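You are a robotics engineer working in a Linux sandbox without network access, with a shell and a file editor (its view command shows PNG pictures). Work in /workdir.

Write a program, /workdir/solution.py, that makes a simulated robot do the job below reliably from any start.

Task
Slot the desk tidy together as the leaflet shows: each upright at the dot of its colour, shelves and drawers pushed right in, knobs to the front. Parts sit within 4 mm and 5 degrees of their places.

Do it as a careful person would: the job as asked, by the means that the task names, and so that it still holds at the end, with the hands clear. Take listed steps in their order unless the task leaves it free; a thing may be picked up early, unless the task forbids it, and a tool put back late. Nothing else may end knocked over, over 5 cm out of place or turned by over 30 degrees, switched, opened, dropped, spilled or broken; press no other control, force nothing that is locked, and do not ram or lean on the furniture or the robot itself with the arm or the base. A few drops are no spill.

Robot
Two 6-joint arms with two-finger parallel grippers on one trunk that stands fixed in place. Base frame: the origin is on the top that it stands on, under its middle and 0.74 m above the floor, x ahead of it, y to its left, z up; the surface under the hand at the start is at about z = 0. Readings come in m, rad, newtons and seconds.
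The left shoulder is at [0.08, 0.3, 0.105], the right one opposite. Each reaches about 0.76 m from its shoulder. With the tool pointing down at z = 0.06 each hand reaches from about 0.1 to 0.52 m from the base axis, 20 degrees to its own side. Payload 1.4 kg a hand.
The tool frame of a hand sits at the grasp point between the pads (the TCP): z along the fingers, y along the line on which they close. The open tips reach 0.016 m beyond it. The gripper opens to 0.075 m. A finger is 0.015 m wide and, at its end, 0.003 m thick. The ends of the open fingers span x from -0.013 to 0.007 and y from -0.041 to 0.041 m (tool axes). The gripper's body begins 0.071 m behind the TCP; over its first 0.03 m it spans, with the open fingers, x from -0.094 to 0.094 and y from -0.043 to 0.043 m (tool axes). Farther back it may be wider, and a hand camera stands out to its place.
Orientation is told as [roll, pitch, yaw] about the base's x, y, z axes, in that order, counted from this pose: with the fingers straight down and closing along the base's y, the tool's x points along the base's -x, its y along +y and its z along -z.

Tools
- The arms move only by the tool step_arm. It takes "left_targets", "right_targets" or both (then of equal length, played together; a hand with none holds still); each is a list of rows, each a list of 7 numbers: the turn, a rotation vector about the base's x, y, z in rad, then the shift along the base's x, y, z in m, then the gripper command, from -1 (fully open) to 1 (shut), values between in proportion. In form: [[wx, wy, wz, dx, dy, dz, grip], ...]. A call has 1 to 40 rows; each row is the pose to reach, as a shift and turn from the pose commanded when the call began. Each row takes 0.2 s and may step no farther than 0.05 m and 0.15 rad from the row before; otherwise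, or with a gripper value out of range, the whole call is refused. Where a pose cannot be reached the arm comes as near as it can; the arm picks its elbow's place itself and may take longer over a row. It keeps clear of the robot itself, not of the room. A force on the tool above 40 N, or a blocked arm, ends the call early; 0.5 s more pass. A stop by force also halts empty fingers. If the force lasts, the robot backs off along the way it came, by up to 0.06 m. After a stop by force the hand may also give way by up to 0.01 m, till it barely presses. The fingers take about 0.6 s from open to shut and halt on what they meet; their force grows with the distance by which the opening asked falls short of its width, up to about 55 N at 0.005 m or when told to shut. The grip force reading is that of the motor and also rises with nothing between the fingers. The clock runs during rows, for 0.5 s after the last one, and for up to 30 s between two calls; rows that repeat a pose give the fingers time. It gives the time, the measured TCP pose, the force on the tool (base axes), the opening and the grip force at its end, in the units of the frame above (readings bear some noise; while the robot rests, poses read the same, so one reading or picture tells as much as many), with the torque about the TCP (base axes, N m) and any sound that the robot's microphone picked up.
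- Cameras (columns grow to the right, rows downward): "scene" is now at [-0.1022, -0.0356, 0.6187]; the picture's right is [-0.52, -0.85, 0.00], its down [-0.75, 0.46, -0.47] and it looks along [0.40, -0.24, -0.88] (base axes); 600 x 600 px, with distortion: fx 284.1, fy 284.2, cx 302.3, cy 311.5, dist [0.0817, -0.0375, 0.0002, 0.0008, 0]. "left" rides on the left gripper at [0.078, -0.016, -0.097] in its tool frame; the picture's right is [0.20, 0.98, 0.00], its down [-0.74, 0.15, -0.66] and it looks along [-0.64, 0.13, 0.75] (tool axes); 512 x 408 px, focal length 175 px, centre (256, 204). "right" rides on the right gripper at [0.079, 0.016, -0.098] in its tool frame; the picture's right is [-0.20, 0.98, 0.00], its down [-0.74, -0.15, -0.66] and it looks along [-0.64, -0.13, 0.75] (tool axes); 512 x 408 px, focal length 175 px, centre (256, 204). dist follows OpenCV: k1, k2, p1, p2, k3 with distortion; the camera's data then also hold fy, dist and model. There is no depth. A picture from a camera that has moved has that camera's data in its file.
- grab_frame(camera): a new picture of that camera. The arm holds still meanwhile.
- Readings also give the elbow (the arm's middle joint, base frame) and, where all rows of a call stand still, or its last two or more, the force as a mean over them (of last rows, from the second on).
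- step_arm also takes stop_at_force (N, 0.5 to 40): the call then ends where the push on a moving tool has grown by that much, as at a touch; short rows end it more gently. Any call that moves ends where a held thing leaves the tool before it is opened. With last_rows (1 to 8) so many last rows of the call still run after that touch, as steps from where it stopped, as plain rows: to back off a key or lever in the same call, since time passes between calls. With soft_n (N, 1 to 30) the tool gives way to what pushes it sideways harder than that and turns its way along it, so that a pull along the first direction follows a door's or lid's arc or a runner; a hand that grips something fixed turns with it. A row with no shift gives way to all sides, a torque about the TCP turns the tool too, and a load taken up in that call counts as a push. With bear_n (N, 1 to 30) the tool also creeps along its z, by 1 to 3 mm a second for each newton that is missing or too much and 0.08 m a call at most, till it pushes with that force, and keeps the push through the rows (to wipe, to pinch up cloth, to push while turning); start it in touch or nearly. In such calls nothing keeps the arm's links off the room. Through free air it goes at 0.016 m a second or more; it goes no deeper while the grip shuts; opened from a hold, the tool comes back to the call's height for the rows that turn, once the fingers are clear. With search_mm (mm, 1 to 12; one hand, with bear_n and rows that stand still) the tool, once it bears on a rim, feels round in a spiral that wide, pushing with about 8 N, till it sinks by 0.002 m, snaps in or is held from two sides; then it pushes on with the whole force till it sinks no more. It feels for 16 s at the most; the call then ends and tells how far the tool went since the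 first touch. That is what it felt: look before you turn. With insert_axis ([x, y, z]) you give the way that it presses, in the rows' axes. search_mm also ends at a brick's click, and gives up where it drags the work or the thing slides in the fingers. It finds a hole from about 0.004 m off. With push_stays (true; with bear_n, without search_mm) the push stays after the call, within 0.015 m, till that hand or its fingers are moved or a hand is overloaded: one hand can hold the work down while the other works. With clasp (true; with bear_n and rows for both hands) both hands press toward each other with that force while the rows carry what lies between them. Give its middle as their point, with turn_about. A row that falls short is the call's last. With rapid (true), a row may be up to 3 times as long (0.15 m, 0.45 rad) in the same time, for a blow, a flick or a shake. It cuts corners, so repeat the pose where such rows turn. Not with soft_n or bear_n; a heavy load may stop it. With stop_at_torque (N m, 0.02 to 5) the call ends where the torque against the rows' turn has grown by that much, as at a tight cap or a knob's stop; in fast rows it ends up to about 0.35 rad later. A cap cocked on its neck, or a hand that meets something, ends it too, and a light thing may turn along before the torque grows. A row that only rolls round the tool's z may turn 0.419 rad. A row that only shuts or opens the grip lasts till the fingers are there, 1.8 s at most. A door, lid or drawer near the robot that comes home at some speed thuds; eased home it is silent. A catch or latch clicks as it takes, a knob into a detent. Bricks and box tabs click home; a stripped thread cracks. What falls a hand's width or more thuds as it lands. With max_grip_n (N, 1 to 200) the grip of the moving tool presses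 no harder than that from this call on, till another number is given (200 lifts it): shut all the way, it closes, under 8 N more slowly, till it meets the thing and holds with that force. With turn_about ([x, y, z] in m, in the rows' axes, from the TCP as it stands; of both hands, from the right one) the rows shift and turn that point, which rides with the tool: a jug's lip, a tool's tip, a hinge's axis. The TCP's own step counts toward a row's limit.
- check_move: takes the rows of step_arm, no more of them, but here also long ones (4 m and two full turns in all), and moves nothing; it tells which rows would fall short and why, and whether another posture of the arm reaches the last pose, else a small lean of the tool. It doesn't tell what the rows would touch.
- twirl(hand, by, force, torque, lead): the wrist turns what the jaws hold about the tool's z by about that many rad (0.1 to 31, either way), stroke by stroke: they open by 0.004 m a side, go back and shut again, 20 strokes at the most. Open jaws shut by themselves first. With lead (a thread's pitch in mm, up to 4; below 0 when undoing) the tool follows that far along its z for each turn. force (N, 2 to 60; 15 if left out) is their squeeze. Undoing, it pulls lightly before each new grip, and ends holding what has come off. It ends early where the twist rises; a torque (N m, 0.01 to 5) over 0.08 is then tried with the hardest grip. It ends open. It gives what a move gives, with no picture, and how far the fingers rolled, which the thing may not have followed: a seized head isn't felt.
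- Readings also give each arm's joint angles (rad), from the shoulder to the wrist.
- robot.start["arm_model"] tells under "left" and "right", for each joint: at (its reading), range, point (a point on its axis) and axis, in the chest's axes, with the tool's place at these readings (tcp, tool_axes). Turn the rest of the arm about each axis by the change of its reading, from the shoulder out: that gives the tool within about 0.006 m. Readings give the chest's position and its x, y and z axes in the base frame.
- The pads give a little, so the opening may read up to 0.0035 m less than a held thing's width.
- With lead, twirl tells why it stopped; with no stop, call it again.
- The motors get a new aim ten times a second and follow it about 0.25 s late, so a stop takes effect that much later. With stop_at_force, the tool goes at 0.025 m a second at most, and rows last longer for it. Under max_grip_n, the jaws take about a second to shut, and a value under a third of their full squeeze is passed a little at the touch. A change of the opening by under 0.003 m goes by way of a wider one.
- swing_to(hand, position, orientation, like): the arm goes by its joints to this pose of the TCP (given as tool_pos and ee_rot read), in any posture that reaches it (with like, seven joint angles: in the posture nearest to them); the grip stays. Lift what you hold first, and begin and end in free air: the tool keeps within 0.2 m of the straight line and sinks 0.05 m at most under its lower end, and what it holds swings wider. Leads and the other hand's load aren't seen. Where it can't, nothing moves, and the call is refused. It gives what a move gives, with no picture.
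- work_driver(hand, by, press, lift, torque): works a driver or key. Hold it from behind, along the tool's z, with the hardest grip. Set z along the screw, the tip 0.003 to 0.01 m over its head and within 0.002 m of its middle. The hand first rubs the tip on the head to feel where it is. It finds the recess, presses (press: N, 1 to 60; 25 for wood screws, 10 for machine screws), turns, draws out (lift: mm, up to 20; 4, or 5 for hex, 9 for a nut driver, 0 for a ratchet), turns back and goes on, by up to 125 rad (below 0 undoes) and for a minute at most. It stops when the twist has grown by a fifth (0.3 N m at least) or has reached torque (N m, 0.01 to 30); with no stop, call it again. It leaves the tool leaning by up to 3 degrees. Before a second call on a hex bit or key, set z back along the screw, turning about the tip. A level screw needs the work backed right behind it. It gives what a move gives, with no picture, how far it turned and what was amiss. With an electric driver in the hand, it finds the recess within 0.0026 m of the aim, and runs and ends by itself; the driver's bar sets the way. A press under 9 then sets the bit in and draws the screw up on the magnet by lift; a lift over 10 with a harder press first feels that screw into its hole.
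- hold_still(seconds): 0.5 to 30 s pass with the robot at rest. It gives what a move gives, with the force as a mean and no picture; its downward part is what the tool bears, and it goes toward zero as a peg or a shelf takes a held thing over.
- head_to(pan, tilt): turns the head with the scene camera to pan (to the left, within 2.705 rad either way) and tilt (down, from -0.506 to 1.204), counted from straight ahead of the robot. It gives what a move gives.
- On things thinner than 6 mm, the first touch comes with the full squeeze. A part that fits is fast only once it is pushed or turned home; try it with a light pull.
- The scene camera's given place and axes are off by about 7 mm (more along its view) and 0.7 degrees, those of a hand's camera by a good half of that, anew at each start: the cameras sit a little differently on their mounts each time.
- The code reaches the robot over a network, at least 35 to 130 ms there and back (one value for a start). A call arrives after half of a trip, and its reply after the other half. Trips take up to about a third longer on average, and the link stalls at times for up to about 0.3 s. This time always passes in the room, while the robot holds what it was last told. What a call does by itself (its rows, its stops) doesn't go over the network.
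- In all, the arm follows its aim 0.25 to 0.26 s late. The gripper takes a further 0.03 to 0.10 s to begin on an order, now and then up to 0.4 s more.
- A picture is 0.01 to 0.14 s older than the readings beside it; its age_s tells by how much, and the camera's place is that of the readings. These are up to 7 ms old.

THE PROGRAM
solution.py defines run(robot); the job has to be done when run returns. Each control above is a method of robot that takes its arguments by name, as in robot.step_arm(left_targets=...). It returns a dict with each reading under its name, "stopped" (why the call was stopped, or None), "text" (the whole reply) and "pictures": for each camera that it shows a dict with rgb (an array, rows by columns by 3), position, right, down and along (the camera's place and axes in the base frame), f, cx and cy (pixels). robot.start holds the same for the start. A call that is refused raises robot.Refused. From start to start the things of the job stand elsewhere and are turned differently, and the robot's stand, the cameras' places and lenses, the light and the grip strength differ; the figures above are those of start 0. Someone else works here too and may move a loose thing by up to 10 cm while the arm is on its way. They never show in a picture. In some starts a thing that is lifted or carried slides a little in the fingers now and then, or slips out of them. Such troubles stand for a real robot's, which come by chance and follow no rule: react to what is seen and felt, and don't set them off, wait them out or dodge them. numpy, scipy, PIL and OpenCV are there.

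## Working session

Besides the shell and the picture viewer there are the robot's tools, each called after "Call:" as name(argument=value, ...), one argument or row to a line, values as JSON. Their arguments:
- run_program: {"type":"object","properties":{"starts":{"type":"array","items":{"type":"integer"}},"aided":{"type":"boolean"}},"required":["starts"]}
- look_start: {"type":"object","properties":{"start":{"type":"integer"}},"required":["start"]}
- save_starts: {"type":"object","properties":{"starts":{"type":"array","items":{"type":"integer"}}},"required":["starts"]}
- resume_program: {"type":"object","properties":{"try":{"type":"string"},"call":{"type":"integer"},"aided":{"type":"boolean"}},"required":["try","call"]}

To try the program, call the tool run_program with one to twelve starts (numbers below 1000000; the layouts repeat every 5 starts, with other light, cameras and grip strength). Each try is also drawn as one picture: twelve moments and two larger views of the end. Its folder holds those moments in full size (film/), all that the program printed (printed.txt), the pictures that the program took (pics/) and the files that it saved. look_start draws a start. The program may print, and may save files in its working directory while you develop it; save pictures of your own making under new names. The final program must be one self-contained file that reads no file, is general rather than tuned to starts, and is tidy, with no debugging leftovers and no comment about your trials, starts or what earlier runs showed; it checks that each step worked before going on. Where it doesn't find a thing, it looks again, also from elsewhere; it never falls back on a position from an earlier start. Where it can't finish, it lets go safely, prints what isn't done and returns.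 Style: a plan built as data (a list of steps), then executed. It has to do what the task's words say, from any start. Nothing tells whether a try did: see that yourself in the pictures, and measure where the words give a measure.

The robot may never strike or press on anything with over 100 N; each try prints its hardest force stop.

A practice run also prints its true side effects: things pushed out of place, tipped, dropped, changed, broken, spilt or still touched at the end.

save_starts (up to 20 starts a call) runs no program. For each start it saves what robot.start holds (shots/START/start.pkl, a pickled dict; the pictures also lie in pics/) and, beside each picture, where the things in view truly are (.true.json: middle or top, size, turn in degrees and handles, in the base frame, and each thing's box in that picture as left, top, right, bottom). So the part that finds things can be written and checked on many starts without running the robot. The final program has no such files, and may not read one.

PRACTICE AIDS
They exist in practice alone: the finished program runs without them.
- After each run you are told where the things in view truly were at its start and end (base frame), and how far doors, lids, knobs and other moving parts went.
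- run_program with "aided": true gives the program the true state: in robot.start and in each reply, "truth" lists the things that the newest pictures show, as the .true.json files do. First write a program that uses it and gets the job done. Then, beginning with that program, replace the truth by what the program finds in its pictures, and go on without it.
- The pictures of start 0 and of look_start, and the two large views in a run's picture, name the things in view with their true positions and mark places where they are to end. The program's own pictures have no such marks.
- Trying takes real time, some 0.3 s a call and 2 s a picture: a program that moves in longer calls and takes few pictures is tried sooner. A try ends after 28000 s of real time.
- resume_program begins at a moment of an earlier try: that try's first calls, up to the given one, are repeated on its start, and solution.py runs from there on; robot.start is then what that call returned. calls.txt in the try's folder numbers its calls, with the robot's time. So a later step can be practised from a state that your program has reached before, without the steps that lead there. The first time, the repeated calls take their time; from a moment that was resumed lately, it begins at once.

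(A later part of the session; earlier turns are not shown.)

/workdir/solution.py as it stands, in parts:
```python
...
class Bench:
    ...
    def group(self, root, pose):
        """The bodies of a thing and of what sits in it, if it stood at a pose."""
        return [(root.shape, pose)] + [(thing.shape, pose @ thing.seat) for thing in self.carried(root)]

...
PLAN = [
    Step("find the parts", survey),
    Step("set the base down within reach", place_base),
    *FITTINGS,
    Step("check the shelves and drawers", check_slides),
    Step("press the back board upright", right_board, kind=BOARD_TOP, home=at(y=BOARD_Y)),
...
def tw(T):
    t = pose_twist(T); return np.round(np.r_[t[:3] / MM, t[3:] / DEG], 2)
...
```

```bash
cd /workdir && cat src/k_choose.py src/l_handle.py
```

```text
# ---------------------------------------------------------------- choosing hands, grips and places

AMPLE, ENOUGH, SCANT = 0.02, 0.0, -0.04
FARTHEST = 0.45


@dataclass(eq=False)
class Hold:
    """A hand and its grip on a part, and how deep the part can be held in its slot.

    Once the part is taken, origin is the carrier and seat that it came from. first_seat is its pose in the hand
    as it was taken, and last_seat that after it last slid.
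    """

    arm: Arm
    part: Thing
    kind: Kind
    grip: Grip
    depth: float = 0
    origin: tuple = None
    first_seat: np.ndarray = None
    last_seat: np.ndarray = None

    @property
    def is_firm(self):
        return abs(self.arm.opening / MM - self.grip.thickness + 0.7) < min(2.5, self.grip.thickness / 2)

    @property
    def tool(self):
        """The tool's pose for taking the part from where it stands."""
        return self.part.pose @ self.grip.pose


def built_before(bench, step):
    """What stands in the base when a step comes up, in the base's frame."""
    earlier = [(bench.things[done.parts[0]].shape.hull, done.home) for done in FITTINGS[:FITTINGS.index(step)]]
    return [(bench.base.shape.hull, np.eye(4)), *earlier]


@cache
def held_depths(bench, step):
    """For each grip: how far the part can go in before the fingers, opened a little, would meet the tidy."""
    kind, depths = step.kind, np.r_[0:step.kind.depth:2, step.kind.depth]
    found = []
    for grip in kind.grips:
        skin = apply(grip.pose, gripper_skin(grip.thickness + 8))
        gaps = gaps_to(built_before(bench, step), np.array([apply(step.seat(depth), skin) for depth in depths])).min(0)
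        found.append(np.r_[-1, depths][np.argmin(np.r_[gaps, 0] > 2.5 * MM)])
    return found


def standing_poses(pose, kind):
    """The part's poses that the hand has to reach exactly to take it up or put it down."""
    return np.stack([pose, at(z=kind.lift / 2) @ pose], axis=-3)


def fitting_poses(step, depth):
    """The part's seats that the hand has to reach, for each corner that may lead: tilted before the mouth, and in."""
    return np.array([[step.seat(-step.kind.run_up, corner), step.seat(0), step.seat(depth)] for corner in step.kind.corners[:2]])


def rooms_at(bench, grips, poses):
    """The least room that each hand has with each grip over the last axis of some poses of a part."""
    return np.array([[hand_room(arm, poses @ grip.pose).min(-1) for grip in grips] for arm in bench.arms])


def is_clear(bench, hold, poses, margin, but=()):
    """Whether the open hand stays off everything else at some poses of the part."""
    sweep = Sweep(hold.arm, bench.obstacles([hold.part, *but]), hold.grip.opening * MM)
    return sweep.gaps(hold.arm.link.joints(poses @ hold.grip.pose)).min() > margin


def takings(bench, part, kind, grips, but=()):
    """The room that each hand has with each grip to take a part from where it stands; -1 where it cannot."""
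    poses = standing_poses(part.pose, kind)
    rooms = rooms_at(bench, grips, poses)
    for (a, g), room in np.ndenumerate(rooms):
        if room <= SCANT or not is_clear(bench, Hold(bench.arms[a], part, kind, grips[g]), poses, MM, but):
            rooms[a, g] = -1
    return rooms


def fittings(bench, step, bases):
    """The room that each hand has with each grip to fit a part, for some poses of the base."""
    return np.hstack([rooms_at(bench, [grip], bases[:, None, None] @ fitting_poses(step, depth)).max(-1)
                      - (depth < step.kind.least_hold) for grip, depth in zip(step.kind.grips, held_depths(bench, step))])


def merit(grips, taking, putting):
    """How good each hand and grip is (first two axes): its least room, counted less for later grips."""
    rank = np.arange(len(grips))[:, None] / len(grips)
    room = np.minimum(np.minimum(taking[..., None], putting) + 0.02, [[grip.worth] for grip in grips])
    return np.minimum(room, room * (1 - 0.3 * rank))


def best_hold(bench, step, parts, least, anywhere=False):
    """The best way to take one of some parts from where it stands (or from anywhere) into its place."""
    kind, options = step.kind, []
    fitting = fittings(bench, step, bench.base.pose[None])
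    for part in parts:
        taking = np.ones(fitting.shape[:2]) if anywhere else takings(bench, part, kind, kind.grips)
        options += [(score, Hold(bench.arms[a], part, kind, kind.grips[g], held_depths(bench, step)[g]))
                    for (a, g, _), score in np.ndenumerate(merit(kind.grips, taking, fitting)) if score > least]
    for score, hold in sorted(options, key=lambda option: -option[0]):
        poses = bench.base.pose @ fitting_poses(step, hold.depth)[:, :2]
        if is_clear(bench, hold, poses[hand_room(hold.arm, poses @ hold.grip.pose).min(1).argmax()], 4 * MM):
            debug("hold", step.title, hold.part.name, hold.arm.hand, [g is hold.grip for g in kind.grips].index(True), hold.depth, round(score, 2))
            return hold
    return None


def table_poses(bench, shape, xs, headings):
    """Poses for a shape on what surely is table: between the arms' stands, or between things that stand on it."""
    ys = np.concatenate([(-0.38, 0.38), *(apply(thing.pose, thing.shape.hull.corners)[:, 1] for thing in bench.standing())])
    rows = grid(xs, np.arange(ys.min(), ys.max(), xs[1] - xs[0]), headings * DEG)
    poses = np.tile(np.eye(4), (len(rows), 1, 1))
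    poses[:, :3, :3], poses[:, :2, 3] = about(2, rows[:, 2]), rows[:, :2]
    reach = poses[:, 1, :3] @ shape.hull.corners.T + poses[:, 1, 3:]
    return poses[(reach.min(1) > ys.min()) & (reach.max(1) < ys.max())]


def gaps_round(bench, poses, points, but):
    """How far some points of a thing would stay from all else and from the table's back, for each of some poses."""
    placed = points @ poses[:, :3, :3].transpose(0, 2, 1) + poses[:, None, :3, 3]
    return np.minimum(gaps_to(bench.obstacles(but), placed).min(0), FARTHEST + 0.01 - placed[..., 0].max(1))


WORKING_AREA = Hull(np.r_[grid((-111, 111), (-58, 58), (0, 20)), grid((-105, 105), [-150], (25, 60))] * MM)


def table_places(bench, part):
    """Free poses on the table for a part, clear of the room that is needed round the base."""
    poses = table_poses(bench, part.shape, np.arange(0.15, 0.42, 0.02), np.arange(-135, -44, 22.5))
    poses = poses[gaps_round(bench, poses, part.shape.hull.dots(0.02), [part]) > 0.025]
    poses = poses[WORKING_AREA.distance(apply(inverse(bench.base.pose), poses[:, :3, 3])) > 0.07]
    return poses @ shift(z=-part.shape.bounds[0, 2])


def stopovers(bench, part, kind):
    """Free places, as (carrier, seat), where a part can be put down and taken up anew."""
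    if kind is SHELF:
        places = [(bench.things["shelf rest"], at(x, 0, 14)) for x in (-88, 0, 88)]
        places += [(bench.things[name], at(x, y, 20)) for name, y in (("long holder", -33), ("short holder", -28))
                   for x in (-45, 0, 45)]
        return [(carrier, seat) for carrier, seat in places
                if gaps_round(bench, (carrier.pose @ seat)[None], part.shape.hull.dots(0.01), [part, carrier])[0] > 0.015]
    return [(None, pose) for pose in table_places(bench, part)] if kind is DRAWER else []


def best_stopover(bench, step, parts, least):
    """A hold, a carrier and a seat by way of which one of some parts can get to its place."""
    kind, options = step.kind, []
    fitting = fittings(bench, step, bench.base.pose[None])
    for part in parts:
        places = stopovers(bench, part, kind)
        if not places:
            continue
        grips = [*kind.grips, *kind.spare_grips]
        poses = np.array([seat if carrier is None else carrier.pose @ seat for carrier, seat in places])
        there = rooms_at(bench, grips, standing_poses(poses, kind))
        onward = np.minimum(there[:, :len(kind.grips)] - 0.02, fitting + 0.02).max((0, 1))
        score = merit(grips, takings(bench, part, kind, grips), np.minimum(there, onward) - 0.02)
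        score = np.minimum(score, score * (1 - 0.5 * norm(poses[:, :3, 3] - part.pose[:3, 3])))
        options += [(score[a, g, p], Hold(bench.arms[a], part, kind, grips[g]), places[p], poses[p])
                    for a, g, p in np.argwhere(score > least)]
    for score, hold, place, pose in sorted(options, key=lambda option: -option[0])[:60]:
        with supposing(bench):
            hold.part.put(*place)
            if is_clear(bench, hold, standing_poses(pose, kind), MM, place[:1]) and best_hold(bench, step, [hold.part], least):
                debug("stopover", hold.part.name, hold.arm.hand, round(score, 2), tw(pose))
                return hold, place
    return None


def best_move(bench, step, least):
    """The next move for a step: a hold, and the place of a stopover or None if the part can go straight in."""
    parts = bench.loose(step.parts)
    hold = best_hold(bench, step, parts, least)
    return (hold, None) if hold else best_stopover(bench, step, parts, least)


@contextmanager
def supposing(bench):
    """Lets things be moved in thought only."""
    before = [(thing, dict(vars(thing))) for thing in bench.things.values()]
    try:
        yield
    finally:
        for thing, state in before:
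            vars(thing).update(state)


def fingertip_pushes(bench, step, part, depth, least):
    """Hands and tool poses (in the part's frame) with which the shut fingertips can push it from a depth to home."""
    kind, way, options = step.kind, step.kind.end[:3, 2], []
    seats = np.array([step.seat(depth - 12), step.seat((depth + kind.depth) / 2), step.seat(kind.depth + 1)])
    for facing, lean, roll in product(range(0, 360, 30), range(0, 61, 10), (0, 45, -45, 90, -90)):
        tool = grip_pose(kind.push_at - 5 * Z * kind.slides_level, facing, lean) @ spin(z=roll * DEG) @ at(z=-16)
        tip = apply(tool, grid((-6, 6), (-3, 3), [16]) * MM)
        tool = shift(*way * (np.dot(kind.push_at, way) * MM - (tip @ way).max())) @ tool
        for arm in bench.arms:
            room = hand_room(arm, bench.base.pose @ seats @ tool).min()
            if room > least + 0.04:
                options.append((min(room, 0.2) + 0.15 * tool[:3, 2] @ way - 0.0004 * abs(roll), arm, tool))
    for score, arm, tool in sorted(options, key=lambda option: -option[0]):
        shank = gripper_skin(0)[gripper_skin(0)[:, 2] < 0]
        if part.shape.hull.distance(apply(tool, shank)).min() > -MM and \
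                Sweep(arm, bench.obstacles([part]), 0).gaps(arm.link.joints(bench.base.pose @ seats @ tool)).min() > 2 * MM:
            debug("push", arm.hand, round(score, 2), tool[:3, 2], tool[:3, 0])
            yield arm, tool


def rehearse(bench, pose, least):
    """Whether all parts could be fitted with the base at a pose, the hands having some least room."""
    with supposing(bench):
        bench.base.put(None, pose)
        for step in FITTINGS:
            hold, stopover = best_move(bench, step, least) or (None, None)
            if stopover:
                hold = best_hold(bench, step, [hold.part], least, anywhere=True)
            if hold is None:
                debug("rehearsal fails", step.title, tw(pose))
                return False
            hold.part.put(bench.base, step.home)
            if hold.depth < step.kind.depth and not any(fingertip_pushes(bench, step, hold.part, hold.depth, least)):
                debug("rehearsal fails to push", step.title, tw(pose))
                return False
    return True


def step_scores(bench, poses):
    """For each step and each of some poses of the base: roughly how much room the hands would have."""
    scores, gone = [], [bench.base]
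    for step in FITTINGS:
        kind, fitting, parts = step.kind, fittings(bench, step, poses), bench.loose(step.parts)
        taking = np.array([takings(bench, part, kind, [*kind.grips, *kind.spare_grips], gone) for part in parts])
        score = merit(kind.grips, taking[..., :len(kind.grips)].max(0), fitting).max((0, 1))
        if kind.spare_grips:
            share = np.where(taking.max(2).min(0) > 0, 0.6, 0.35)
            score = np.maximum(score, (share[:, None] * fitting.max(1).clip(max=0.3)).max(0) - 0.02)
        scores.append(score)
        gone += parts
    return np.array(scores)


def base_poses(bench, points, margin):
    """Poses on the table at which some points of the base stay free, and how far these are from other things."""
    poses = table_poses(bench, bench.base.shape, np.arange(0.22, 0.4, 0.015), np.arange(-172.5, 1, 7.5))
    poses = poses[gaps_round(bench, poses, points[::12], [bench.base]) > margin]
    gaps = gaps_round(bench, poses, points, [bench.base])
    return poses[gaps > margin], gaps[gaps > margin]


def carries(bench, poses):
    """For each of some poses: the best hold for carrying the base there, and how good that is."""
    putting = rooms_at(bench, BASE.grips, standing_poses(poses, BASE))
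    merits = merit(BASE.grips, takings(bench, bench.base, BASE, BASE.grips), putting).reshape(-1, len(poses))
    holds = [Hold(arm, bench.base, BASE, grip) for arm in bench.arms for grip in BASE.grips]
    return [holds[index] for index in merits.argmax(0)], merits.max(0)


def best_base_pose(bench):
    """A free pose for the base at which the hands have most room for all steps."""
    poses, gaps = base_poses(bench, WORKING_AREA.dots(0.02), 0.01)
    scores = step_scores(bench, poses)
    total = scores.min(0) + 0.3 * scores.mean(0) + np.minimum(gaps, 0.03) - 0.03 * (carries(bench, poses)[1] < 0.03)
    total -= 0.15 * np.array([apart(bench.base.pose, pose) for pose in poses])
    best = []
    while len(best) < 14 and total.max(initial=-1) > -0.15:
        best.append(total.argmax())
        distances = np.array([apart(poses[best[-1]], pose) for pose in poses])
        total -= np.where(distances < 0.03, 9, 0.03 * (distances < 0.1))
    for least, index in product((AMPLE, ENOUGH, SCANT / 2), best):
        debug("base pose", tw(poses[index]), round(gaps[index], 3), scores[:, index])
        if rehearse(bench, poses[index], least):
            return poses[index]
    raise Trouble("there is no place for the base at which the hands reach all parts")


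def best_carry(bench, goal):
    """A hold on the base and the pose to carry it to: a goal, or else a free one on the way there."""
    poses = np.r_[goal[None], base_poses(bench, bench.base.shape.hull.dots(0.02), 0.02)[0]]
    holds, merits = carries(bench, poses)
    index = np.argmin([apart(pose, goal) for pose in poses] + (merits < 0.03) + 9 * (merits < 0))
    debug("carry", holds[index].arm.hand, round(merits[index], 2), tw(poses[index]))
    if merits[index] < 0:
        raise Trouble("no hand can carry the base")
    return holds[index], poses[index]

# ---------------------------------------------------------------- taking up and putting down

SEATED = ((1, 1, 0.3), (0.7, 0.7, 0.7)), ((4, 4, 1), (2, 2, 3))


def over(hold, clearance):
    """The tool's pose straight over its grip, with the fingertips some mm above the part."""
    rise = hold.part.shape.bounds[1, 2] - hold.grip.pose[2, 3] + (16 + clearance) * MM
    return hold.arm.link.eased(shift(z=rise) @ hold.tool)


def check_grip(hold):
    if not hold.is_firm:
        debug("grip", hold.arm.opening)
        raise Trouble(f"the {hold.part.name} is not between the fingers")


def refit_held(bench, hold, view):
    """Learns from a picture whether a part has slid down or swung round in the fingers; tells if it was found."""
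    arm, part, fits = hold.arm, hold.part, []
    near_finger = [0, 1, 2] if arm.hand == "left" else [3, 4, 5]
    view.blind = view.covered(apply(arm.pose, gripper_lumps(arm.opening)[near_finger + [6, 7]]), 1)
    others = [thing.body for thing in bench.known() if thing is not part]
    taken, closing = arm.pose @ hold.first_seat, arm.pose[:3, 1]
    pads = frame(np.c_[cross(closing, taken[:3, 2]), closing, taken[:3, 2]], apply(arm.pose, 8 * MM * Z))
    for start, shifts, turns, reach in ((arm.pose @ hold.last_seat, (0.7, 0.4, 0.8), (0.5, 0.5, 0.5), 4),
                                        (taken @ at(z=-3), (2, 0.4, 5), (0.5, 3, 0.5), 24),
                                        (taken @ at(z=-5), (3, 0.5, 9), (0.7, 10, 0.7), 44)):
        fit = Fit(view, [(part.shape, start)], freedom(pads, shifts, turns), others, reach, HeldOutline)
        fits.append((fit.quality - 0.045 * len(fits), fit.motion @ start))
        debug("  held", part.name, round(fit.quality, 2), fit.count, tw(inverse(pads) @ fits[-1][1] @ inverse(taken) @ pads))
        keep("held", view, [(part.shape, start)], others, fit)
        if len(fits) > 1 and max(quality for quality, _ in fits) > 0.62:
            break
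    quality, pose = max(fits, key=lambda entry: entry[0])
    if quality > 0.35:
        part.seat = inverse(arm.pose) @ pose
        if quality > fits[0][0]:
            hold.last_seat = part.seat
    return quality > 0.35


def close_in(bench, hold):
    """Brings the open fingers round a part; tells False if that has been moved or the hand cannot get there."""
    arm, part, root, expected = hold.arm, hold.part, hold.part.root, hold.part.pose
    arm.set_fingers(hold.grip.opening * MM)
    bench.reach(arm, over(hold, 35))
    if not bench.sight(arm, root):
        arm.shun(arm.link.joints(hold.tool))
        bench.inspect(root)
        return False
    if apart(expected, part.pose) > 0.025:
        return False
    arm.glide(over(hold, 8))
    view = bench.sight(arm, root)
    if not view or apart(expected, part.pose) > 0.03:
        return False
    if part is not root and not bench.refit(view, part, *SEATED):
        raise Trouble(f"the {part.name} is not in the {root.name}")
    if arm.settle(over(hold, 6), tolerance=1.3 * MM) < 5 * MM:
        arm.glide(hold.tool, 0.005)
        if apart(arm.pose, hold.tool) < 10 * MM:
            return True
        arm.glide(over(hold, 8))
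    arm.shun(arm.link.joints(hold.tool))
    return False


def pick(bench, hold):
    """Takes a part up; tells False, with nothing touched, if the hold has to be chosen anew."""
    arm, part, root = hold.arm, hold.part, hold.part.root
    try:
        if not close_in(bench, hold):
            return False
    except Trouble:
        arm.shun(arm.link.joints(hold.tool))
        raise
    arm.set_fingers(0)
    astray = pose_twist(inverse(arm.pose) @ hold.tool)
    debug("gripped", part.name, tw(twist_pose(astray)), arm.opening)
    hold.origin = part.carrier, part.seat
    hold.first_seat = hold.last_seat = twist_pose(astray * (1, 0, 1, 0, 1, 0)) @ inverse(hold.grip.pose)
    part.put(arm, hold.first_seat)
    bench.hold = hold
    check_grip(hold)
    lifted = at(z=hold.kind.lift) @ arm.pose
    arm.glide(between(arm.pose, lifted, 0.6), 0.004)
    arm.settle(arm.link.eased(lifted, 0), tolerance=4 * MM)
    bench.doubt.widen(root, (1, 1, 0.3))
    check_grip(hold)
    if not refit_held(bench, hold, arm.look()):
        raise Trouble(f"the {part.name} does not show in the hand")
    return True


def release(bench, carrier, seat):
    """Opens the fingers round the held part, which now sits in a carrier or on the table, and lifts them clear."""
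    hold, bench.hold = bench.hold, None
    arm, part = hold.arm, hold.part
    arm.relax()
    if carrier is None:
        bench.stand(part, seat, 4)
    else:
        part.put(carrier, seat)
    arm.set_fingers(min(hold.grip.thickness + 10, hold.grip.opening) * MM)
    top = apply(part.pose, part.shape.hull.corners)[:, 2].max()
    arm.glide(arm.link.eased(shift(z=max(top + 26 * MM - arm.pose[2, 3], 0)) @ arm.pose), 0.006)


def set_down(bench, carrier, seat):
    """Puts the held part down in a carrier or on the table, feeling round a little if it stays up."""
    hold = bench.hold
    arm, part = hold.arm, hold.part

    def tool(x=0, y=0, z=0):
        return at(x, y, z) @ (seat if carrier is None else carrier.pose @ seat) @ inverse(part.seat)

    bench.reach(arm, tool(z=hold.kind.lift))
    check_grip(hold)
    view = arm.look()
    if carrier is not None:
        bench.find(arm, view, carrier)
    refit_held(bench, hold, view)
    for x, y in ((0, 0), (1, 1), (-1, -1), (1, -1), (-1, 1)):
        arm.settle(arm.link.eased(tool(x, y, hold.kind.lift - 5)), tolerance=2 * MM)
        arm.glide(tool(x, y, -4), 0.003)
        if (arm.pose - tool())[2, 3] < 9 * MM:
            break
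    release(bench, carrier, seat)
    bench.sight(arm, part.root)


def place_base(bench, step):
    """Carries the base to where the hands have room for all steps."""
    for _ in range(4):
        goal = best_base_pose(bench)
        hold, pose = best_carry(bench, goal)
        if pick(bench, hold):
            set_down(bench, None, pose)
            if apart(pose, goal) < 0.02 and rehearse(bench, bench.base.pose, SCANT / 2):
                return
    raise Trouble("the base cannot be brought within reach")


def fetch(bench, step):
    """Takes up a part for a step, by way of another place if no hand can take it straight to the tidy."""
    for _ in range(8):
        hold, stopover = best_move(bench, step, ENOUGH) or best_move(bench, step, SCANT) or (None, None)
        if hold is None:
            raise Trouble(f"no hand can bring the {step.parts[0]} to its place")
        if pick(bench, hold):
            if stopover is None:
                return
            set_down(bench, *stopover)
    raise Trouble(f"the {step.parts[0]} cannot be taken up")
```

```bash
cd /workdir && cat src/m_tuck.py src/n_run.py
```

```text
# ---------------------------------------------------------------- fitting a part

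class Tuck:
    """Works the held part into its slot, tilted so that one corner goes in first and finds the walls.

    The state tells where that corner is from its place at the mouth (u across, v along, w inward; mm), how the
    part is turned about it (degrees), and how it pushes (N). u and v count toward the walls at that corner.
    """

    def __init__(self, bench, step, corner, offset):
        self.bench, self.hold, self.step, self.kind = bench, bench.hold, step, step.kind
        self.signs = np.array([*corner, 1])
        self.turn_signs = np.array([corner[1], -corner[0], -corner[0] * corner[1]]) * DEG
        self.corner = at(*np.multiply(self.kind.half, corner))
        self.state = dict(u=-self.kind.inset[0], v=offset * corner[1] - self.kind.inset[1], w=-self.kind.run_up,
                          skew=self.kind.tilt[1], tilt=self.kind.tilt[0], yaw=0, push_u=0, push_v=0, push_w=0)

    @property
    def mouth(self):
        return self.bench.base.pose @ self.step.mouth @ self.corner

    @property
    def measured(self):
        twist = pose_twist(inverse(self.mouth) @ self.hold.part.pose @ self.kind.end @ self.corner)
        return np.r_[twist[:3] * self.signs / MM, twist[3:] / self.turn_signs]

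    @property
    def depth(self):
        return self.step.depth_of(inverse(self.bench.base.pose) @ self.hold.part.pose)

    def is_astray(self, slack=0):
        """Whether the leading corner is so far aside that it cannot be in the slot."""
        u, v, w = self.measured[:3]
        return abs(u) > 4.5 + slack or (abs(v) > 6.5 + slack and w > 9)

    def tool(self, values):
        pose = twist_pose(np.r_[values[:3] * self.signs * MM, values[3:6] * self.turn_signs])
        return self.mouth @ pose @ inverse(self.hold.part.seat @ self.kind.end @ self.corner)

    def values(self, **changes):
        return np.array(list({**self.state, **changes}.values()), float)

    def look(self, play):
        """Finds the base and the held part in a new picture; tells whether the base showed."""
        view = self.bench.sight(self.hold.arm, self.bench.base, play)
        check_grip(self.hold)
        if view:
            refit_held(self.bench, self.hold, view)
        return bool(view)

    def approach(self):
        """Brings the part near its slot, following the base if that has been moved."""
        for _ in range(3):
            expected = self.bench.base.pose
            near = self.values(v=self.state["v"] + self.kind.stand_off, w=self.state["w"] - 12)
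            self.bench.reach(self.hold.arm, self.tool(near))
            if not self.look(1):
                break
            if apart(expected, self.bench.base.pose) < 0.03:
                return
        raise Trouble("the base is not under the hand")

    def hover(self):
        arm, lead = self.hold.arm, self.hold.part.seat @ self.kind.end @ self.corner
        for back in (4, 0):
            pose = arm.link.eased(self.tool(self.values(w=self.state["w"] - back)), -0.03)
            arm.settle(pose, lead[:3, 3], (1 + back / 2) * MM)
            if not self.look(1):
                raise Trouble("the base does not show under the hand")
        arm.settle(self.tool(self.values()), lead[:3, 3])
        peek(self, "hover", 1)

    def anchor(self, axes):
        """Takes the corner's place along some axes to be where it is."""
        self.state.update({axis: value for axis, value in zip("uvw", self.measured) if axis in axes})

    def go(self, rows, at_corner=True, wiggle=(0, 0, 0, 0, 0, 0), **changes):
        """Goes to a changed state in some rows, pushing at the corner or at the middle of the end."""
        path = np.linspace(self.values(), self.values(**changes), rows + 1)
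        path[:, :6] += np.sin(np.outer(np.linspace(0, 2 * np.pi, rows + 1), (1, 2, 1, 1, 2, 1))) * wiggle
        self.state.update(changes)
        point = self.hold.part.seat @ self.kind.end @ (self.corner if at_corner else np.eye(4))
        self.hold.arm.press([self.tool(values) for values in path], point[:3, 3],
                            (path[:, 6:] * self.signs) @ self.mouth[:3, :3].T)

    def lifting(self, push_u, push_v):
        """By how many newtons a sideways push at the corner takes it off the mouth, the joints being soft."""
        arm, point = self.hold.arm, (self.hold.part.seat @ self.kind.end @ self.corner)[:3, 3]
        levers = (self.mouth[:3, :3] * self.signs).T @ arm.link.levers(arm.joints, point)
        giving = levers / STIFFNESS @ levers[2]
        return max(-giving[:2] @ (push_u, push_v) / giving[2], 0)

    def straddle(self):
        """Shakes a notched part down over what it has to straddle; tells whether it went."""
        self.go(2, w=-self.kind.straddle - 2)
        for _ in range(2):
            self.go(12, wiggle=(0, 2, 0, 0, 0, 0), w=self.state["w"] + 4)
            peek(self, "shake")
        self.go(4, w=-2)
        peek(self, "gate")
        return self.measured[2] > -5.5

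    def catch(self):
        """Slides the leading corner over the mouth until it meets the slot's side; tells whether it sank in."""
        kind = self.kind
        if kind.backing:
            self.go(4, v=self.state["v"] - kind.backing)
        if kind.straddle and not self.straddle():
            return False
        self.go(2 + int(-self.state["w"] / 2), w=kind.touch[0])
        peek(self, "touch")
        self.go(2, push_w=kind.touch[1])
        for _ in range(2):
            if (short := kind.touch[0] - self.measured[2]) > 3:
                self.go(3, w=self.state["w"] + short - 1.5)
                peek(self, "lower")
        self.go(8, u=0.5, v=0 if kind.weigh else self.state["v"], push_u=1.5, push_v=kind.weigh,
                push_w=kind.touch[1] + self.lifting(1.5, kind.weigh) * (kind.touch[1] > 0))
        peek(self, "slide")
        if self.is_astray(4.5 if kind.straddle else 2):
            return False
        self.anchor("uvw" if kind.weigh else "uw")
        self.go(6, tilt=1.5, w=self.state["w"] + 4, push_u=0.5, push_v=kind.weigh / 2, push_w=kind.force)
        peek(self, "untilt")
        for _ in range(2):
            if self.measured[2] < 6:
                self.anchor("w")
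                self.go(8, wiggle=(0, not kind.tilt[1], 0, 0, 0.5, kind.wiggle), w=self.state["w"] + 4)
                peek(self, "sink")
        return self.measured[2] > 2.5

    def sweep(self):
        """Takes the far corner off the rim and lets the leading one slide to the slot's end."""
        self.anchor("uvw")
        self.go(3, w=max(self.state["w"] - 2.5, 3), skew=self.kind.tilt[1], push_u=0.3, push_w=0)
        peek(self, "lift")
        self.go(8, wiggle=(0, 0, 0, 0, 0, self.kind.wiggle / 2), v=max(self.state["v"], 0) + 1, push_v=1.0)
        peek(self, "sweep")

    def work_in(self):
        """Pushes the part on as deep as it is to be held, rocking it where it sticks."""
        kind, goal, stalls = self.kind, self.hold.depth, 0
        while stalls < 3:
            before = self.depth
            self.anchor("uvw")
            w = min(self.state["w"] + max(3.5, 0.3 * self.state["w"]), goal + 2)
            skew = kind.tilt[1] * np.interp(w, (4.5, 8, 14), (1, 0.55, 0))
            rock = np.array((0, 0.5 * (skew == 0), 0, 0.3, 0.4, kind.wiggle)) * (0.7 + 0.5 * stalls)
            self.go(8, False, rock, w=w, skew=skew, tilt=0, push_u=0, push_v=0.8 * (skew > 0),
                    push_w=kind.force * (1 + 0.5 * stalls))
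            peek(self, "work in")
            if self.depth > goal - 1 or self.is_astray(1.5):
                return
            stalls = stalls + 1 if self.depth < before + 1 else 0

    def enter(self):
        """Tells whether the part went in, and shows in its slot deep enough to be let go."""
        if not self.catch():
            return False
        for _ in range(2):
            if self.kind.tilt[1] and not self.kind.weigh and self.depth < 10:
                self.sweep()
            self.work_in()
            self.look(3)
            peek(self, "check", 0)
            if self.is_astray() or self.measured[2] < 2.5:
                break
            if self.depth > self.kind.least_hold - 3.5:
                return True
        return False

    def back_out(self):
        arm, way = self.hold.arm, max(self.measured[2], 0) + self.kind.run_up + 4
        arm.relax()
        arm.glide(arm.link.eased(shift(*self.mouth[:3, 2] * -way * MM) @ arm.pose, -0.03), 0.003)
        self.bench.doubt.widen(self.bench.base, (2, 2, 0.7))


def tuck_in(bench, step):
    """Brings the held part to its slot and in, trying other corners as needed, and lets it go."""
    kind, hold = step.kind, bench.hold
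    corners = [corner for corner in kind.corners if
               hand_room(hold.arm, bench.base.pose @ step.seat(-kind.run_up - 4, corner) @ inverse(hold.part.seat)) > -0.02]
    tucks = [Tuck(bench, step, *choice) for choice in zip(cycle(corners or kind.corners), kind.offsets)]
    tucks[0].approach()
    for tuck in tucks:
        debug("== tuck", hold.part.name, tucks.index(tuck), tuck.signs)
        try:
            tuck.hover()
            if tuck.enter():
                break
        except Trouble:
            debug("tuck trouble", sys.exc_info()[1])
            check_grip(hold)
        tuck.back_out()
    else:
        hold.arm.shun(hold.arm.link.joints(bench.base.pose @ step.seat(0) @ hold.grip.pose))
        raise Trouble(f"the {hold.part.name} does not go in")
    bench.fitted[step] = hold.part
    release(bench, bench.base, step.seat(min(tuck.depth, kind.depth)))


def depth_in_picture(bench, view, step):
    """The share that is found of those edges of a fitted part that tell its depth, and the depth that suits best."""
    kind, part, base, found = step.kind, bench.fitted[step], bench.base.pose, [(0.0, 0.0)]
    others = [thing.body for thing in bench.known() if thing is not part]
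    onward = shift(*(inverse(view.pose) @ base @ step.mouth)[:3, 2] * MM)
    for start in np.arange(kind.depth, kind.least_hold - 14, -5):
        pose = base @ step.seat(start)
        fit = Fit(view, [(part.shape, pose)], freedom(pose @ kind.end, (0.5, 0.5, 2), (0.8, 0.8, 0.4)), others, 4, ShadedOutline)
        if fit.count:
            telling = fit.outline.weight * np.minimum(np.abs(fit.outline.travel(onward)) / 0.35, 1)
            depth = step.depth_of(inverse(base) @ fit.motion @ pose)
            likelihood = np.interp(abs(depth - step.depth_of(part.seat)), (3, 5, 10, 16), (0.04, 0, 0, -0.1))
            found.append((fit.match @ telling / (telling.sum() + 2) + likelihood, depth))
    keep("depth", view, [(part.shape, base @ step.home)], others)
    debug("seen", part.name, "believed", round(step.depth_of(part.seat) - kind.depth, 1), [(round(q, 2), round(d - kind.depth, 1)) for q, d in sorted(found)[:-5:-1]])
    return max(found)


def measure_depth(bench, step, first_view):
    """Looks from the front how deep a fitted part sits, from several places if need be."""
    kind, part = step.kind, bench.fitted[step]
    front = bench.viewpoints(apply(part.pose, np.multiply(kind.push_at, MM)), 0, heading(bench.base.pose) + np.pi / 2,
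                             15 if kind.slides_level else 40)
    for arm, pose in islice(cycle(islice(front, 3)), first_view, first_view + 3):
        bench.reach(arm, pose)
        view = bench.sight(arm, bench.base)
        quality, depth = depth_in_picture(bench, view, step) if view else (0, 0)
        if quality > 0.33:
            part.seat = step.seat(min(depth, kind.depth))
            return depth
    raise Trouble(f"the {part.name} does not show in the tidy")


def push_on(bench, step, goal, force):
    """Pushes a fitted part toward a depth with shaking fingertips, never far ahead of it; gives the depth they reach."""
    kind, part, base = step.kind, bench.fitted[step], bench.base
    start = step.depth_of(part.seat)
    arm, tool = next(fingertip_pushes(bench, step, part, start, SCANT), (None, None))
    if arm is None:
        raise Trouble(f"the fingers cannot get at the {part.name}")
    tips = inverse(kind.end) @ tool @ at(z=16)

    def reached():
        return (apply(inverse(base.pose @ step.mouth) @ arm.pose, 16 * MM * Z) - tips[:3, 3])[2] / MM

    arm.set_fingers(0)
    bench.reach(arm, base.pose @ step.seat(start - 12) @ tool)
    bench.sight(arm, base)
    arm.settle(base.pose @ step.seat(start - 5) @ tool, tolerance=1.3 * MM)
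    mouth, phase, stalls = base.pose @ step.mouth, np.linspace(0, 2 * np.pi, 9), 0
    while stalls < 2 and (depth := reached()) < goal + 0.5:
        shake = (0.6 + stalls) * np.c_[np.sin(2 * phase), np.sin(phase)]
        poses = [mouth @ at(*place) @ tips @ at(z=-16) for place in np.c_[shake, np.linspace(depth, min(depth + 9, goal), 9)]]
        arm.press(poses, 16 * MM * Z, [mouth[:3, 2] * force] * 9)
        stalls = stalls + 1 if reached() < depth + 2 else 0
        peek_push(bench, arm, step, reached())
    part.seat = step.seat(np.clip(reached(), start, kind.depth))
    bench.doubt.widen(base, (2, 2, 0.7))
    bench.sight(arm, base, 3)
    depth = reached()
    debug("pushed", part.name, round(start - kind.depth, 1), round(depth - kind.depth, 1), arm.force)
    arm.relax()
    arm.glide(arm.link.eased(base.pose @ step.seat(depth - 20) @ tool), 0.005)
    return depth


def push_home(bench, step):
    """Makes sure that a fitted part is right in, pushing harder as needed.

    Each time that the fingertips get all the way, a picture that shows the part a little short counts for less.
    """
    kind, slack = step.kind, 1.8
    for turn_number, (beyond, force) in enumerate(((-0.5, 0.3), (1, 0.6), (2, 1), (3, 1.5), (4, 2))):
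        if measure_depth(bench, step, turn_number) > kind.depth - slack:
            return
        if push_on(bench, step, kind.depth + beyond, force * kind.force) > kind.depth - 1.5:
            slack += 5
    raise Trouble(f"the {bench.fitted[step].name} does not go right in")


def fit_part(bench, step):
    bench.glance()
    if step not in bench.fitted:
        if bench.hold is None:
            fetch(bench, step)
        tuck_in(bench, step)
    push_home(bench, step)
    bench.stand_back()


def check_slides(bench, step):
    """Sees that no shelf or drawer has crept out again."""
    for done in FITTINGS:
        if done.kind.slides_level:
            push_home(bench, done)


def right_board(bench, step):
    """Presses the back board's top to the uprights: it leans once the top shelf has been pushed against it."""
    kind, top_shelf = step.kind, [done for done in FITTINGS if done.kind is SHELF][-1]
    board = bench.fitted[step] = bench.things["back board"]
    for turn_number in range(3):
        board.seat = step.seat(kind.depth - 4)
        push_on(bench, step, kind.depth + turn_number, kind.force / 2)
        board.seat = step.home
        if measure_depth(bench, top_shelf, turn_number) < SHELF.depth + 2.7:
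            return bench.stand_back()
    raise Trouble("the back board stays leaning")


# ---------------------------------------------------------------- the plan

def fitting(title, parts, kind, home):
    return Step(title, fit_part, parts, kind, home)


FITTINGS = [
    fitting("stand the back board in the base", ("back board",), BOARD, at(y=BOARD_Y)),
    *[fitting(f"stand the {colour} upright at its dot", (colour + " upright",), UPRIGHT, at(x)) for colour, x in SLOT_X.items()],
    fitting("slot the panda rail over the uprights", ("panda rail",), RAIL, at(0, RAIL_Y, 120)),
    fitting("slide the lemon panel down the middle", ("lemon panel",), PANEL, at(0, PANEL_Y, 20)),
    fitting("push in the left shelf", SHELVES, SHELF, at(-66.5, -3, SHELF_LEVELS[0] + 0.3)),
    fitting("push in the lower right shelf", SHELVES, SHELF, at(66.5, -3, SHELF_LEVELS[0] + 0.3)),
    fitting("push in the upper right shelf", SHELVES, SHELF, at(66.5, -3, SHELF_LEVELS[1] + 0.3)),
    fitting("push in the pink drawer", ("pink drawer",), DRAWER, at(-66.5, -3, 20)),
    fitting("push in the mint drawer", ("mint drawer",), DRAWER, at(66.5, -3, 20)),
    fitting("push in the purple drawer", ("purple drawer",), DRAWER, at(66.5, -3, SHELF_LEVELS[0] + 6.1)),
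]

PLAN = [
    Step("find the parts", survey),
    Step("set the base down within reach", place_base),
    *FITTINGS,
    Step("check the shelves and drawers", check_slides),
    Step("press the back board upright", right_board, kind=BOARD_TOP, home=at(y=BOARD_Y)),
]


# ---------------------------------------------------------------- carrying it out

def seek(bench, part):
    """Finds a part that has left the fingers: where it came from, or else standing on the table."""
    if part.carrier is not None:
        with suppress(Trouble):
            return bench.inspect(part.root, lambda view: bench.refit(view, part, *SEATED))
        bench.stand(part, part.pose, 60)
    bench.stand_back()
    bench.glance(TABLE)
    return bench.inspect(part)


def recover(bench, step):
    """After trouble: gets hands and things into a state from which a step can begin anew."""
    hold = bench.hold
    if hold is not None and not hold.is_firm:
        release(bench, *hold.origin)
        seek(bench, hold.part)
    elif hold is not None and hold.kind in (BASE, SHELF, DRAWER):
        set_down(bench, *hold.origin)
    if step.action is place_base:
        for root in bench.standing():
            bench.inspect(root)
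    bench.stand_back()
    if step is FITTINGS[0] and bench.hold is None and not bench.fitted:
        place_base(bench, step)


def attempt(bench, step):
    for tries_left in (2, 1, 0):
        try:
            return step.action(bench, step)
        except Trouble as trouble:
            if not tries_left:
                raise
            print(f"Trying again to {step.title}: {trouble}.")
            debug("TROUBLE", trouble)
            recover(bench, step)


def let_go(bench):
    """Puts what a hand still holds back in its place or else on the table, and takes both hands clear."""
    if hold := bench.hold:
        places = table_places(bench, hold.part)
        rooms = hand_room(hold.arm, places @ inverse(hold.part.seat))
        for place in [hold.origin] + [(None, pose) for pose in places[np.argsort(-rooms)[:30:10]]]:
            with suppress(Trouble):
                if bench.hold:
                    (set_down if hold.is_firm else release)(bench, *place)
    for arm in bench.arms:
        with suppress(Trouble):
            bench.park(arm)


def run(robot):
    bench = Bench(robot)
    for number, step in enumerate(PLAN):
        try:
            debug("STEP", number, step.title, checkpoint(bench, number))
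            attempt(bench, step)
        except Trouble as trouble:
            let_go(bench)
            print(f"Stopped: {trouble}. Not done:", "; ".join(step.title for step in PLAN[number:]))
            return
    print("The desk tidy is together.")
```

```bash
cd /workdir && sleep 45; cat /tmp/stubs.out; cat dev/stub.py; cat dev/lib.py; ls runs | tail -20; ls dev
```

```text
"""kinematic stand-in: python3 stub.py START"""
import sys,pickle,time,os
import types
mod=types.ModuleType('sol'); sys.modules['sol']=mod; g=mod.__dict__; g['STUB']=1
exec(compile(open(os.environ.get('SOL','/workdir/solution.py')).read(),'/workdir/solution.py','exec'),g); globals().update({k:v for k,v in g.items() if not k.startswith('__')})
BAND=np.array([6,15,15,14,12,12])*1e-3
class Robot:
    class Refused(Exception): pass
    def __init__(s,n):
        s.start=pickle.load(open(f'/workdir/shots/{n}/start.pkl','rb')); s.r=dict(s.start); s.t=0
        s.pose={h:frame(Rotation.from_euler('xyz',s.r[h+'_ee_rot']).as_matrix()@TOOL_DOWN,s.r[h+'_tool_pos']) for h in HANDS}
        s.q={h:Linkage(h).joints(s.pose[h]) for h in HANDS}
        s.mount={h:inverse(s.pose[h])@View(s.start['pictures'][h]).read for h in HANDS}
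        s.thick={h:0 for h in HANDS}; s.looks=0; s.w={}; s.calls=0
    def step_arm(s,**k):
        s.calls+=1
        for h in HANDS:
            if h+'_targets' not in k: continue
            rows=np.array(k[h+'_targets']); assert len(rows)<=40 and np.isfinite(rows).all()
            P=s.pose[h]; prev=P
            for r in rows:
                Q=frame(turn(r[:3])@P[:3,:3],P[:3,3]+r[3:6]); d=pose_twist(inverse(prev)@Q); prev=Q
                assert norm(d[:3])<=.05 and norm(d[3:])<=.15,d
                c=Linkage(h).joints(Q); assert np.isfinite(c).all(); BAND=Linkage(h).friction(c)*1.05; s.q[h]=np.clip(s.q[h],c-BAND,c+BAND)
            s.pose[h]=Q; Q=Linkage(h).pose(s.q[h]); s.t+=.2*len(rows)+.6
            w=(1-r[6])/2*.075
            if w==0 and s.w.setdefault(h,.075)>0:
                s.thick[h]=0; Q0=Q; Q=B[0].arms[HANDS.index(h)].link.pose(s.q[h])
                for t in B[0].known():
                    y=np.arange(-s.w[h]/2,s.w[h]/2,.0002); ins=t.shape.contains(apply(inverse(t.pose)@Q,np.c_[0*y,y,0*y+(.0125 if t.name=='base' else .009)]))
                    if 'upright' in t.name: ins=t.shape.hull.distance(apply(inverse(t.pose)@Q,np.c_[0*y,y,0*y+.009]))<0
                    if 'shelf' in t.name and t.name!='shelf rest': ins=np.any([t.shape.contains(apply(inverse(t.pose)@Q,np.c_[0*y,y,0*y+z])) for z in (.006,.009,.013)],0)
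                    if ins.any() and t.name not in ('long holder','short holder','shelf rest'): s.thick[h]=max(s.thick[h],np.ptp(y[ins])-.0005)
            Q=Linkage(h).pose(s.q[h]); s.w[h]=w; s.r.update({h+'_tool_pos':Q[:3,3].tolist(),h+'_ee_rot':Rotation.from_matrix(Q[:3,:3]@TOOL_DOWN).as_euler('xyz').tolist(),h+'_opening':w if w else s.thick[h],'t':s.t})
        return dict(s.r)
    def grab_frame(s,camera):
        s.looks+=1
        p=dict(s.start['pictures'][camera])
        if camera!='scene':
            C=Linkage(camera).pose(s.q[camera])@s.mount[camera]; p.update(position=C[:3,3],right=C[:3,0],down=C[:3,1],along=C[:3,2])
        return {'pictures':{camera:p}}
    def __getattr__(s,k): return lambda **kw: dict(s.r)
class FakeFit(Fit):
    def __init__(s,view,bodies,twists,others=(),reach=10,traced=None):
        s.amounts=np.zeros(twists.shape[1]); s.motion=np.eye(4); s.quality=.9; s.count=300; s.doubt=twists@twists.T*1e-2
g['Fit']=FakeFit
N=int(sys.argv[1]); B=[]
rng=np.random.default_rng(int(sys.argv[2]) if len(sys.argv)>2 else 0); DY=float(sys.argv[3]) if len(sys.argv)>3 else 0
def random_layout(dy):
    L={k:np.array(v,float) for k,v in LAYOUTS.items()}; kit=g['_kit'](); out={}
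    for v in L.values(): v[0,1]+=.4
    cols=[Linkage(h).column for h in HANDS]+[(h,np.eye(4)) for h in TRUNK]
    def free(k,P,m):
        pts=apply(P,kit[k].shape.hull.dots(.01))[None]
        return gaps_to(cols+[(kit[j].shape.hull,p) for j,p in out.items() if j!=k],pts).min()>m and pts[0,:,0].max()<.53
    for k,v in L.items():
        lo,hi=v[:,:2].min(0)-.012,v[:,:2].max(0)+.012
        for _ in range(999):
            x,y=rng.uniform(lo,hi); P=on_table(x,y+dy,rng.uniform(-122,-55)*DEG)
            if free(k,P,.015): break
        out[k]=P
    if rng.random()<.5:
        k=rng.choice(['base','pink drawer','mint drawer','purple drawer'])
        for _ in range(99):
            a=rng.uniform(0,6.28); d=rng.uniform(.04,.1); P=shift(d*np.cos(a),d*np.sin(a))@out[k]
            if free(k,P,.005): out[k]=P; print('moved',k); break
    print('layout',dy,{k:tw(p)[[0,1,5]].round().tolist() for k,p in out.items()}); return out
RANDOM=random_layout(DY) if 'RND' in os.environ else None
def locate(self,view,root,area,tilt):
    if RANDOM and not B:
        for a in self.arms: a.link.correct(np.r_[rng.normal(size=6)*(.5,.5,.6,2.3,1.5,2.7),0,0,0])
    B[:]=[self]
    if RANDOM: return RANDOM[root.name],.9
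    x,y,w=LAYOUTS[root.name][N%5]; e=rng.normal(size=3)*(len(sys.argv)>2)
    return on_table(x+e[0]*.006,y+DY+e[1]*.006,(w+e[2]*6)*DEG)@shift(y=0.006*('drawer' in root.name)),0.9
Bench.locate=locate
def sort_uprights(b,v):
    for c,x in (('green',-57),('red',-19),('blue',19),('yellow',57)): b.things[c+' upright'].seat=at(x)
    return True
def enter(t):
    t.hold.arm.settle(t.tool(t.values(u=0,v=0,skew=0,tilt=0,w=0))); t.hold.arm.settle(t.tool(t.values(u=0,v=0,skew=0,tilt=0,w=t.hold.depth))); return True
Tuck.enter=enter
g['depth_in_picture']=lambda b,v,st:(.9,st.kind.depth if st.kind is PANEL else st.depth_of(b.fitted[st].seat))
g['likely_bearing']=lambda v,G,t:np.zeros(t.shape[1]); g['leaflet_zones']=lambda v:[leaflet_zone(-1,1)]; g['sort_uprights']=sort_uprights; g['keep']=lambda *a:None; g['save_log']=lambda:None
if 'STOP' in os.environ:
    del g['PLAN'][2:]; g['attempt']=lambda b,s:s.action(b,s)
t=time.time(); r=Robot(N); g['run'](r); print('cpu',time.time()-t,'sim',r.t,'looks',r.looks,'calls',r.calls)
import glob,pickle,sys,time
for f in sorted(glob.glob('/workdir/src/[a-y]_*.py')): exec(compile(open(f).read(),f,'exec'))
np.set_printoptions(precision=3,suppress=True,linewidth=170)
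def load(run): return pickle.load(open(glob.glob(f'/workdir/runs/{run}*/log.pkl')[0],'rb'))
def draw(view,bodies,others=(),s=3,box=None,rot=True,pad=15,gain=1.0):
    o=Outline(view,bodies,others,2)
    im=np.clip(view.rgb[...,::-1]*gain,0,255).astype(np.uint8)
    if box is None:
        box=[0,0,*view.size] if not o.count else [*np.maximum(o.pixels.min(0)-pad,0).astype(int),*np.minimum(o.pixels.max(0)+pad,view.size).astype(int)]
    c=cv2.resize(im[box[1]:box[3],box[0]:box[2]],None,fx=s,fy=s,interpolation=cv2.INTER_CUBIC)
    if o.count:
        m,_=o.support(np.zeros(o.count),0.8)
        for p,k in zip(o.pixels,m):
            q=((p-box[:2]+0.5)*s-0.5)*8
            cv2.circle(c,(int(q[0]),int(q[1])),8,(0,255,0) if k>0.4 else (0,0,255),-1,cv2.LINE_AA,3)
    return c[::-1,::-1].copy() if rot else c
def show(ims,cols=2,out='/workdir/v/a.png',maxw=1600):
    h=max(i.shape[0] for i in ims); w=max(i.shape[1] for i in ims)
    ims=[cv2.copyMakeBorder(i,0,h-i.shape[0],0,w-i.shape[1],0) for i in ims]
    while len(ims)%cols: ims.append(np.zeros_like(ims[0]))
    im=np.vstack([np.hstack(ims[i:i+cols]) for i in range(0,len(ims),cols)])
    k=min(1,maxw/im.shape[1],maxw/im.shape[0])
    if k<1: im=cv2.resize(im,None,fx=k,fy=k,interpolation=cv2.INTER_AREA)
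    cv2.imwrite(out,im)
def tw(T): t=pose_twist(T); return np.round(np.r_[t[:3]/MM,t[3:]/DEG],2)
exec(open('/workdir/dev/prelude.py').read())
class FakeRobot: start=pickle.load(open('/workdir/shots/3/start.pkl','rb'))
_b=None
def shapes():
    global _b
    if _b is None: _b={k:t.shape for k,t in Bench(FakeRobot).things.items()}
    return _b
def entry(e):
    v=View.__new__(View); v.rgb=(e['rgb'] if e['rgb'].ndim==3 else cv2.imdecode(e['rgb'],1)).astype(np.float32)
    for k in ('focal','centre','dist','read','pose'): setattr(v,k,e[k].copy())
    v.size=np.array(v.rgb.shape[1::-1]); v.blind=np.unpackbits(e['blind']).reshape(v.rgb.shape[:2]).astype(bool)
    S=shapes()
    return v,[(S[n],p) for n,p in e["bodies"] if n in S],[(S[n],p) for n,p in e["others"] if n in S]
import json
def picture(path):
    p=json.load(open(path[:-4]+'.json')); p['rgb']=cv2.imread(path)[...,::-1].copy(); return p
def bench(n):
    b=Bench(FakeRobot); set_layout(b,n); return b
019_start23
019_start24
019_start25
019_start50
020_start27
020_start28
020_start29
020_start32
020_start33
020_start34
020_start55
020_start60
020_start65
021_start37
021_start38
021_start39
021_start42
021_start43
021_start44
021_start70
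build.sh
c1.py
c10.py
c11.py
c2.py
c3.py
c4.py
c5.py
c6.py
c7.py
c8.py
c9.py
d007.pkl
debug.txt
dry.py
e1.py
e2.py
e3.py
e4.py
ed.py
f1.py
f2.py
holds.sh
k1.py
k2.py
k3.py
k4.py
kin0.py
l.sh
lib.py
log.pkl
m1.py
m10.py
m11.py
m12.py
m13.py
m14.py
m15.py
m16.py
m17.py
m18.py
m19.py
m2.py
m20.py
m21.py
m22.py
m3.py
m4.py
m5.py
m6.py
m7.py
m8.py
m9.py
many.sh
mont.py
mounts.pkl
o.sh
one.py
p1.py
p_tmp.py
phys.py
prelude.py
pv.py
r1.py
r2.py
r3.py
r4.py
r5.py
r6.py
r7.py
rnd.sh
rs.sh
s1.py
s2.py
s3.py
s4.py
sl.py
sq.sh
src_old
stub.py
stubs.sh
sum.sh
t1.py
t2.py
t3.py
t4.py
t5.py
t6.py
t7.py
t8.py
t9.py
tl.sh
tr.py
trace.pkl
v1.py
v2.py
v3.py
v4.py
x1.py
x2.py
x3.py
x4.py
xbase.py
zoom.py
```

```bash
cd /workdir && cat > dev/final.py <<'EOF'
"""Builds the tidy solution.py out of src/, without the development calls."""
import ast, glob, re, sys
text = "".join(open(f).read() for f in sorted(glob.glob('/workdir/src/[a-y]_*.py')))
text = open('/workdir/src/_head.py').read() + text
lines = text.split('\n')
drop = set()
for node in ast.walk(ast.parse(text)):
    if isinstance(node, ast.Expr) and isinstance(node.value, ast.Call) and getattr(node.value.func, 'id', '') in ('debug', 'keep', 'trace', 'peek', 'peek_push'):
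        drop |= set(range(node.lineno - 1, node.end_lineno))
text = '\n'.join(l for k, l in enumerate(lines) if k not in drop)
text = re.sub(r'\n+# ------------------------------------------------------------(-+)', lambda m: '\n\n\n# ' + '-' * 60 + m.group(1), text)
text = text.rstrip() + '\n'
tree = ast.parse(text)
out = sys.argv[1] if len(sys.argv) > 1 else '/workdir/solution.py'
open(out, 'w').write(text)
for word in ('debug', 'tw(', 'sys.', 'checkpoint', 'peek', 'pickle', 'open('):
    if word in text: print('LEFT', word)
names = [n.id for n in ast.walk(tree) if isinstance(n, ast.Name) and isinstance(n.ctx, ast.Load)] + [n.attr for n in ast.walk(tree) if isinstance(n, ast.Attribute) and isinstance(n.ctx, ast.Load)]
for n in ast.walk(tree):
    made = n.name if isinstance(n, (ast.FunctionDef, ast.ClassDef)) else n.id if isinstance(n, ast.Name) and isinstance(n.ctx, ast.Store) else n.attr if isinstance(n, ast.Attribute) and isinstance(n.ctx, ast.Store) else (n.asname or n.name) if isinstance(n, ast.alias) else None
    if made and made not in names and not made.startswith('_') and made != 'run': print('unused', made, getattr(n, 'lineno', ''))
for f in ast.walk(tree):
    if isinstance(f, ast.FunctionDef):
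        used = {n.id for n in ast.walk(f) if isinstance(n, ast.Name) and isinstance(n.ctx, ast.Load)}
        for n in ast.walk(f):
            if isinstance(n, ast.Name) and isinstance(n.ctx, ast.Store) and n.id not in used and n.id != '_': print('unused local', f.name, n.id)
L = text.split('\n')
print(len(L), 'lines;', sum(len(l) > 120 for l in L), 'longer than 120')
EOF
cat > src/_head.py <<'EOF'
"""Slots the desk tidy together.

Solid models of the kit are laid on the edges in the cameras' pictures. That tells where things stand and, bit by
bit, how the arms truly differ from their readings. PLAN, near the end, lists the steps; run carries them out.
"""

EOF
python3 dev/final.py /tmp/clean.py; cat /tmp/stubs.out
```

```text
unused local fingertip_pushes score
2515 lines; 28 longer than 120
```

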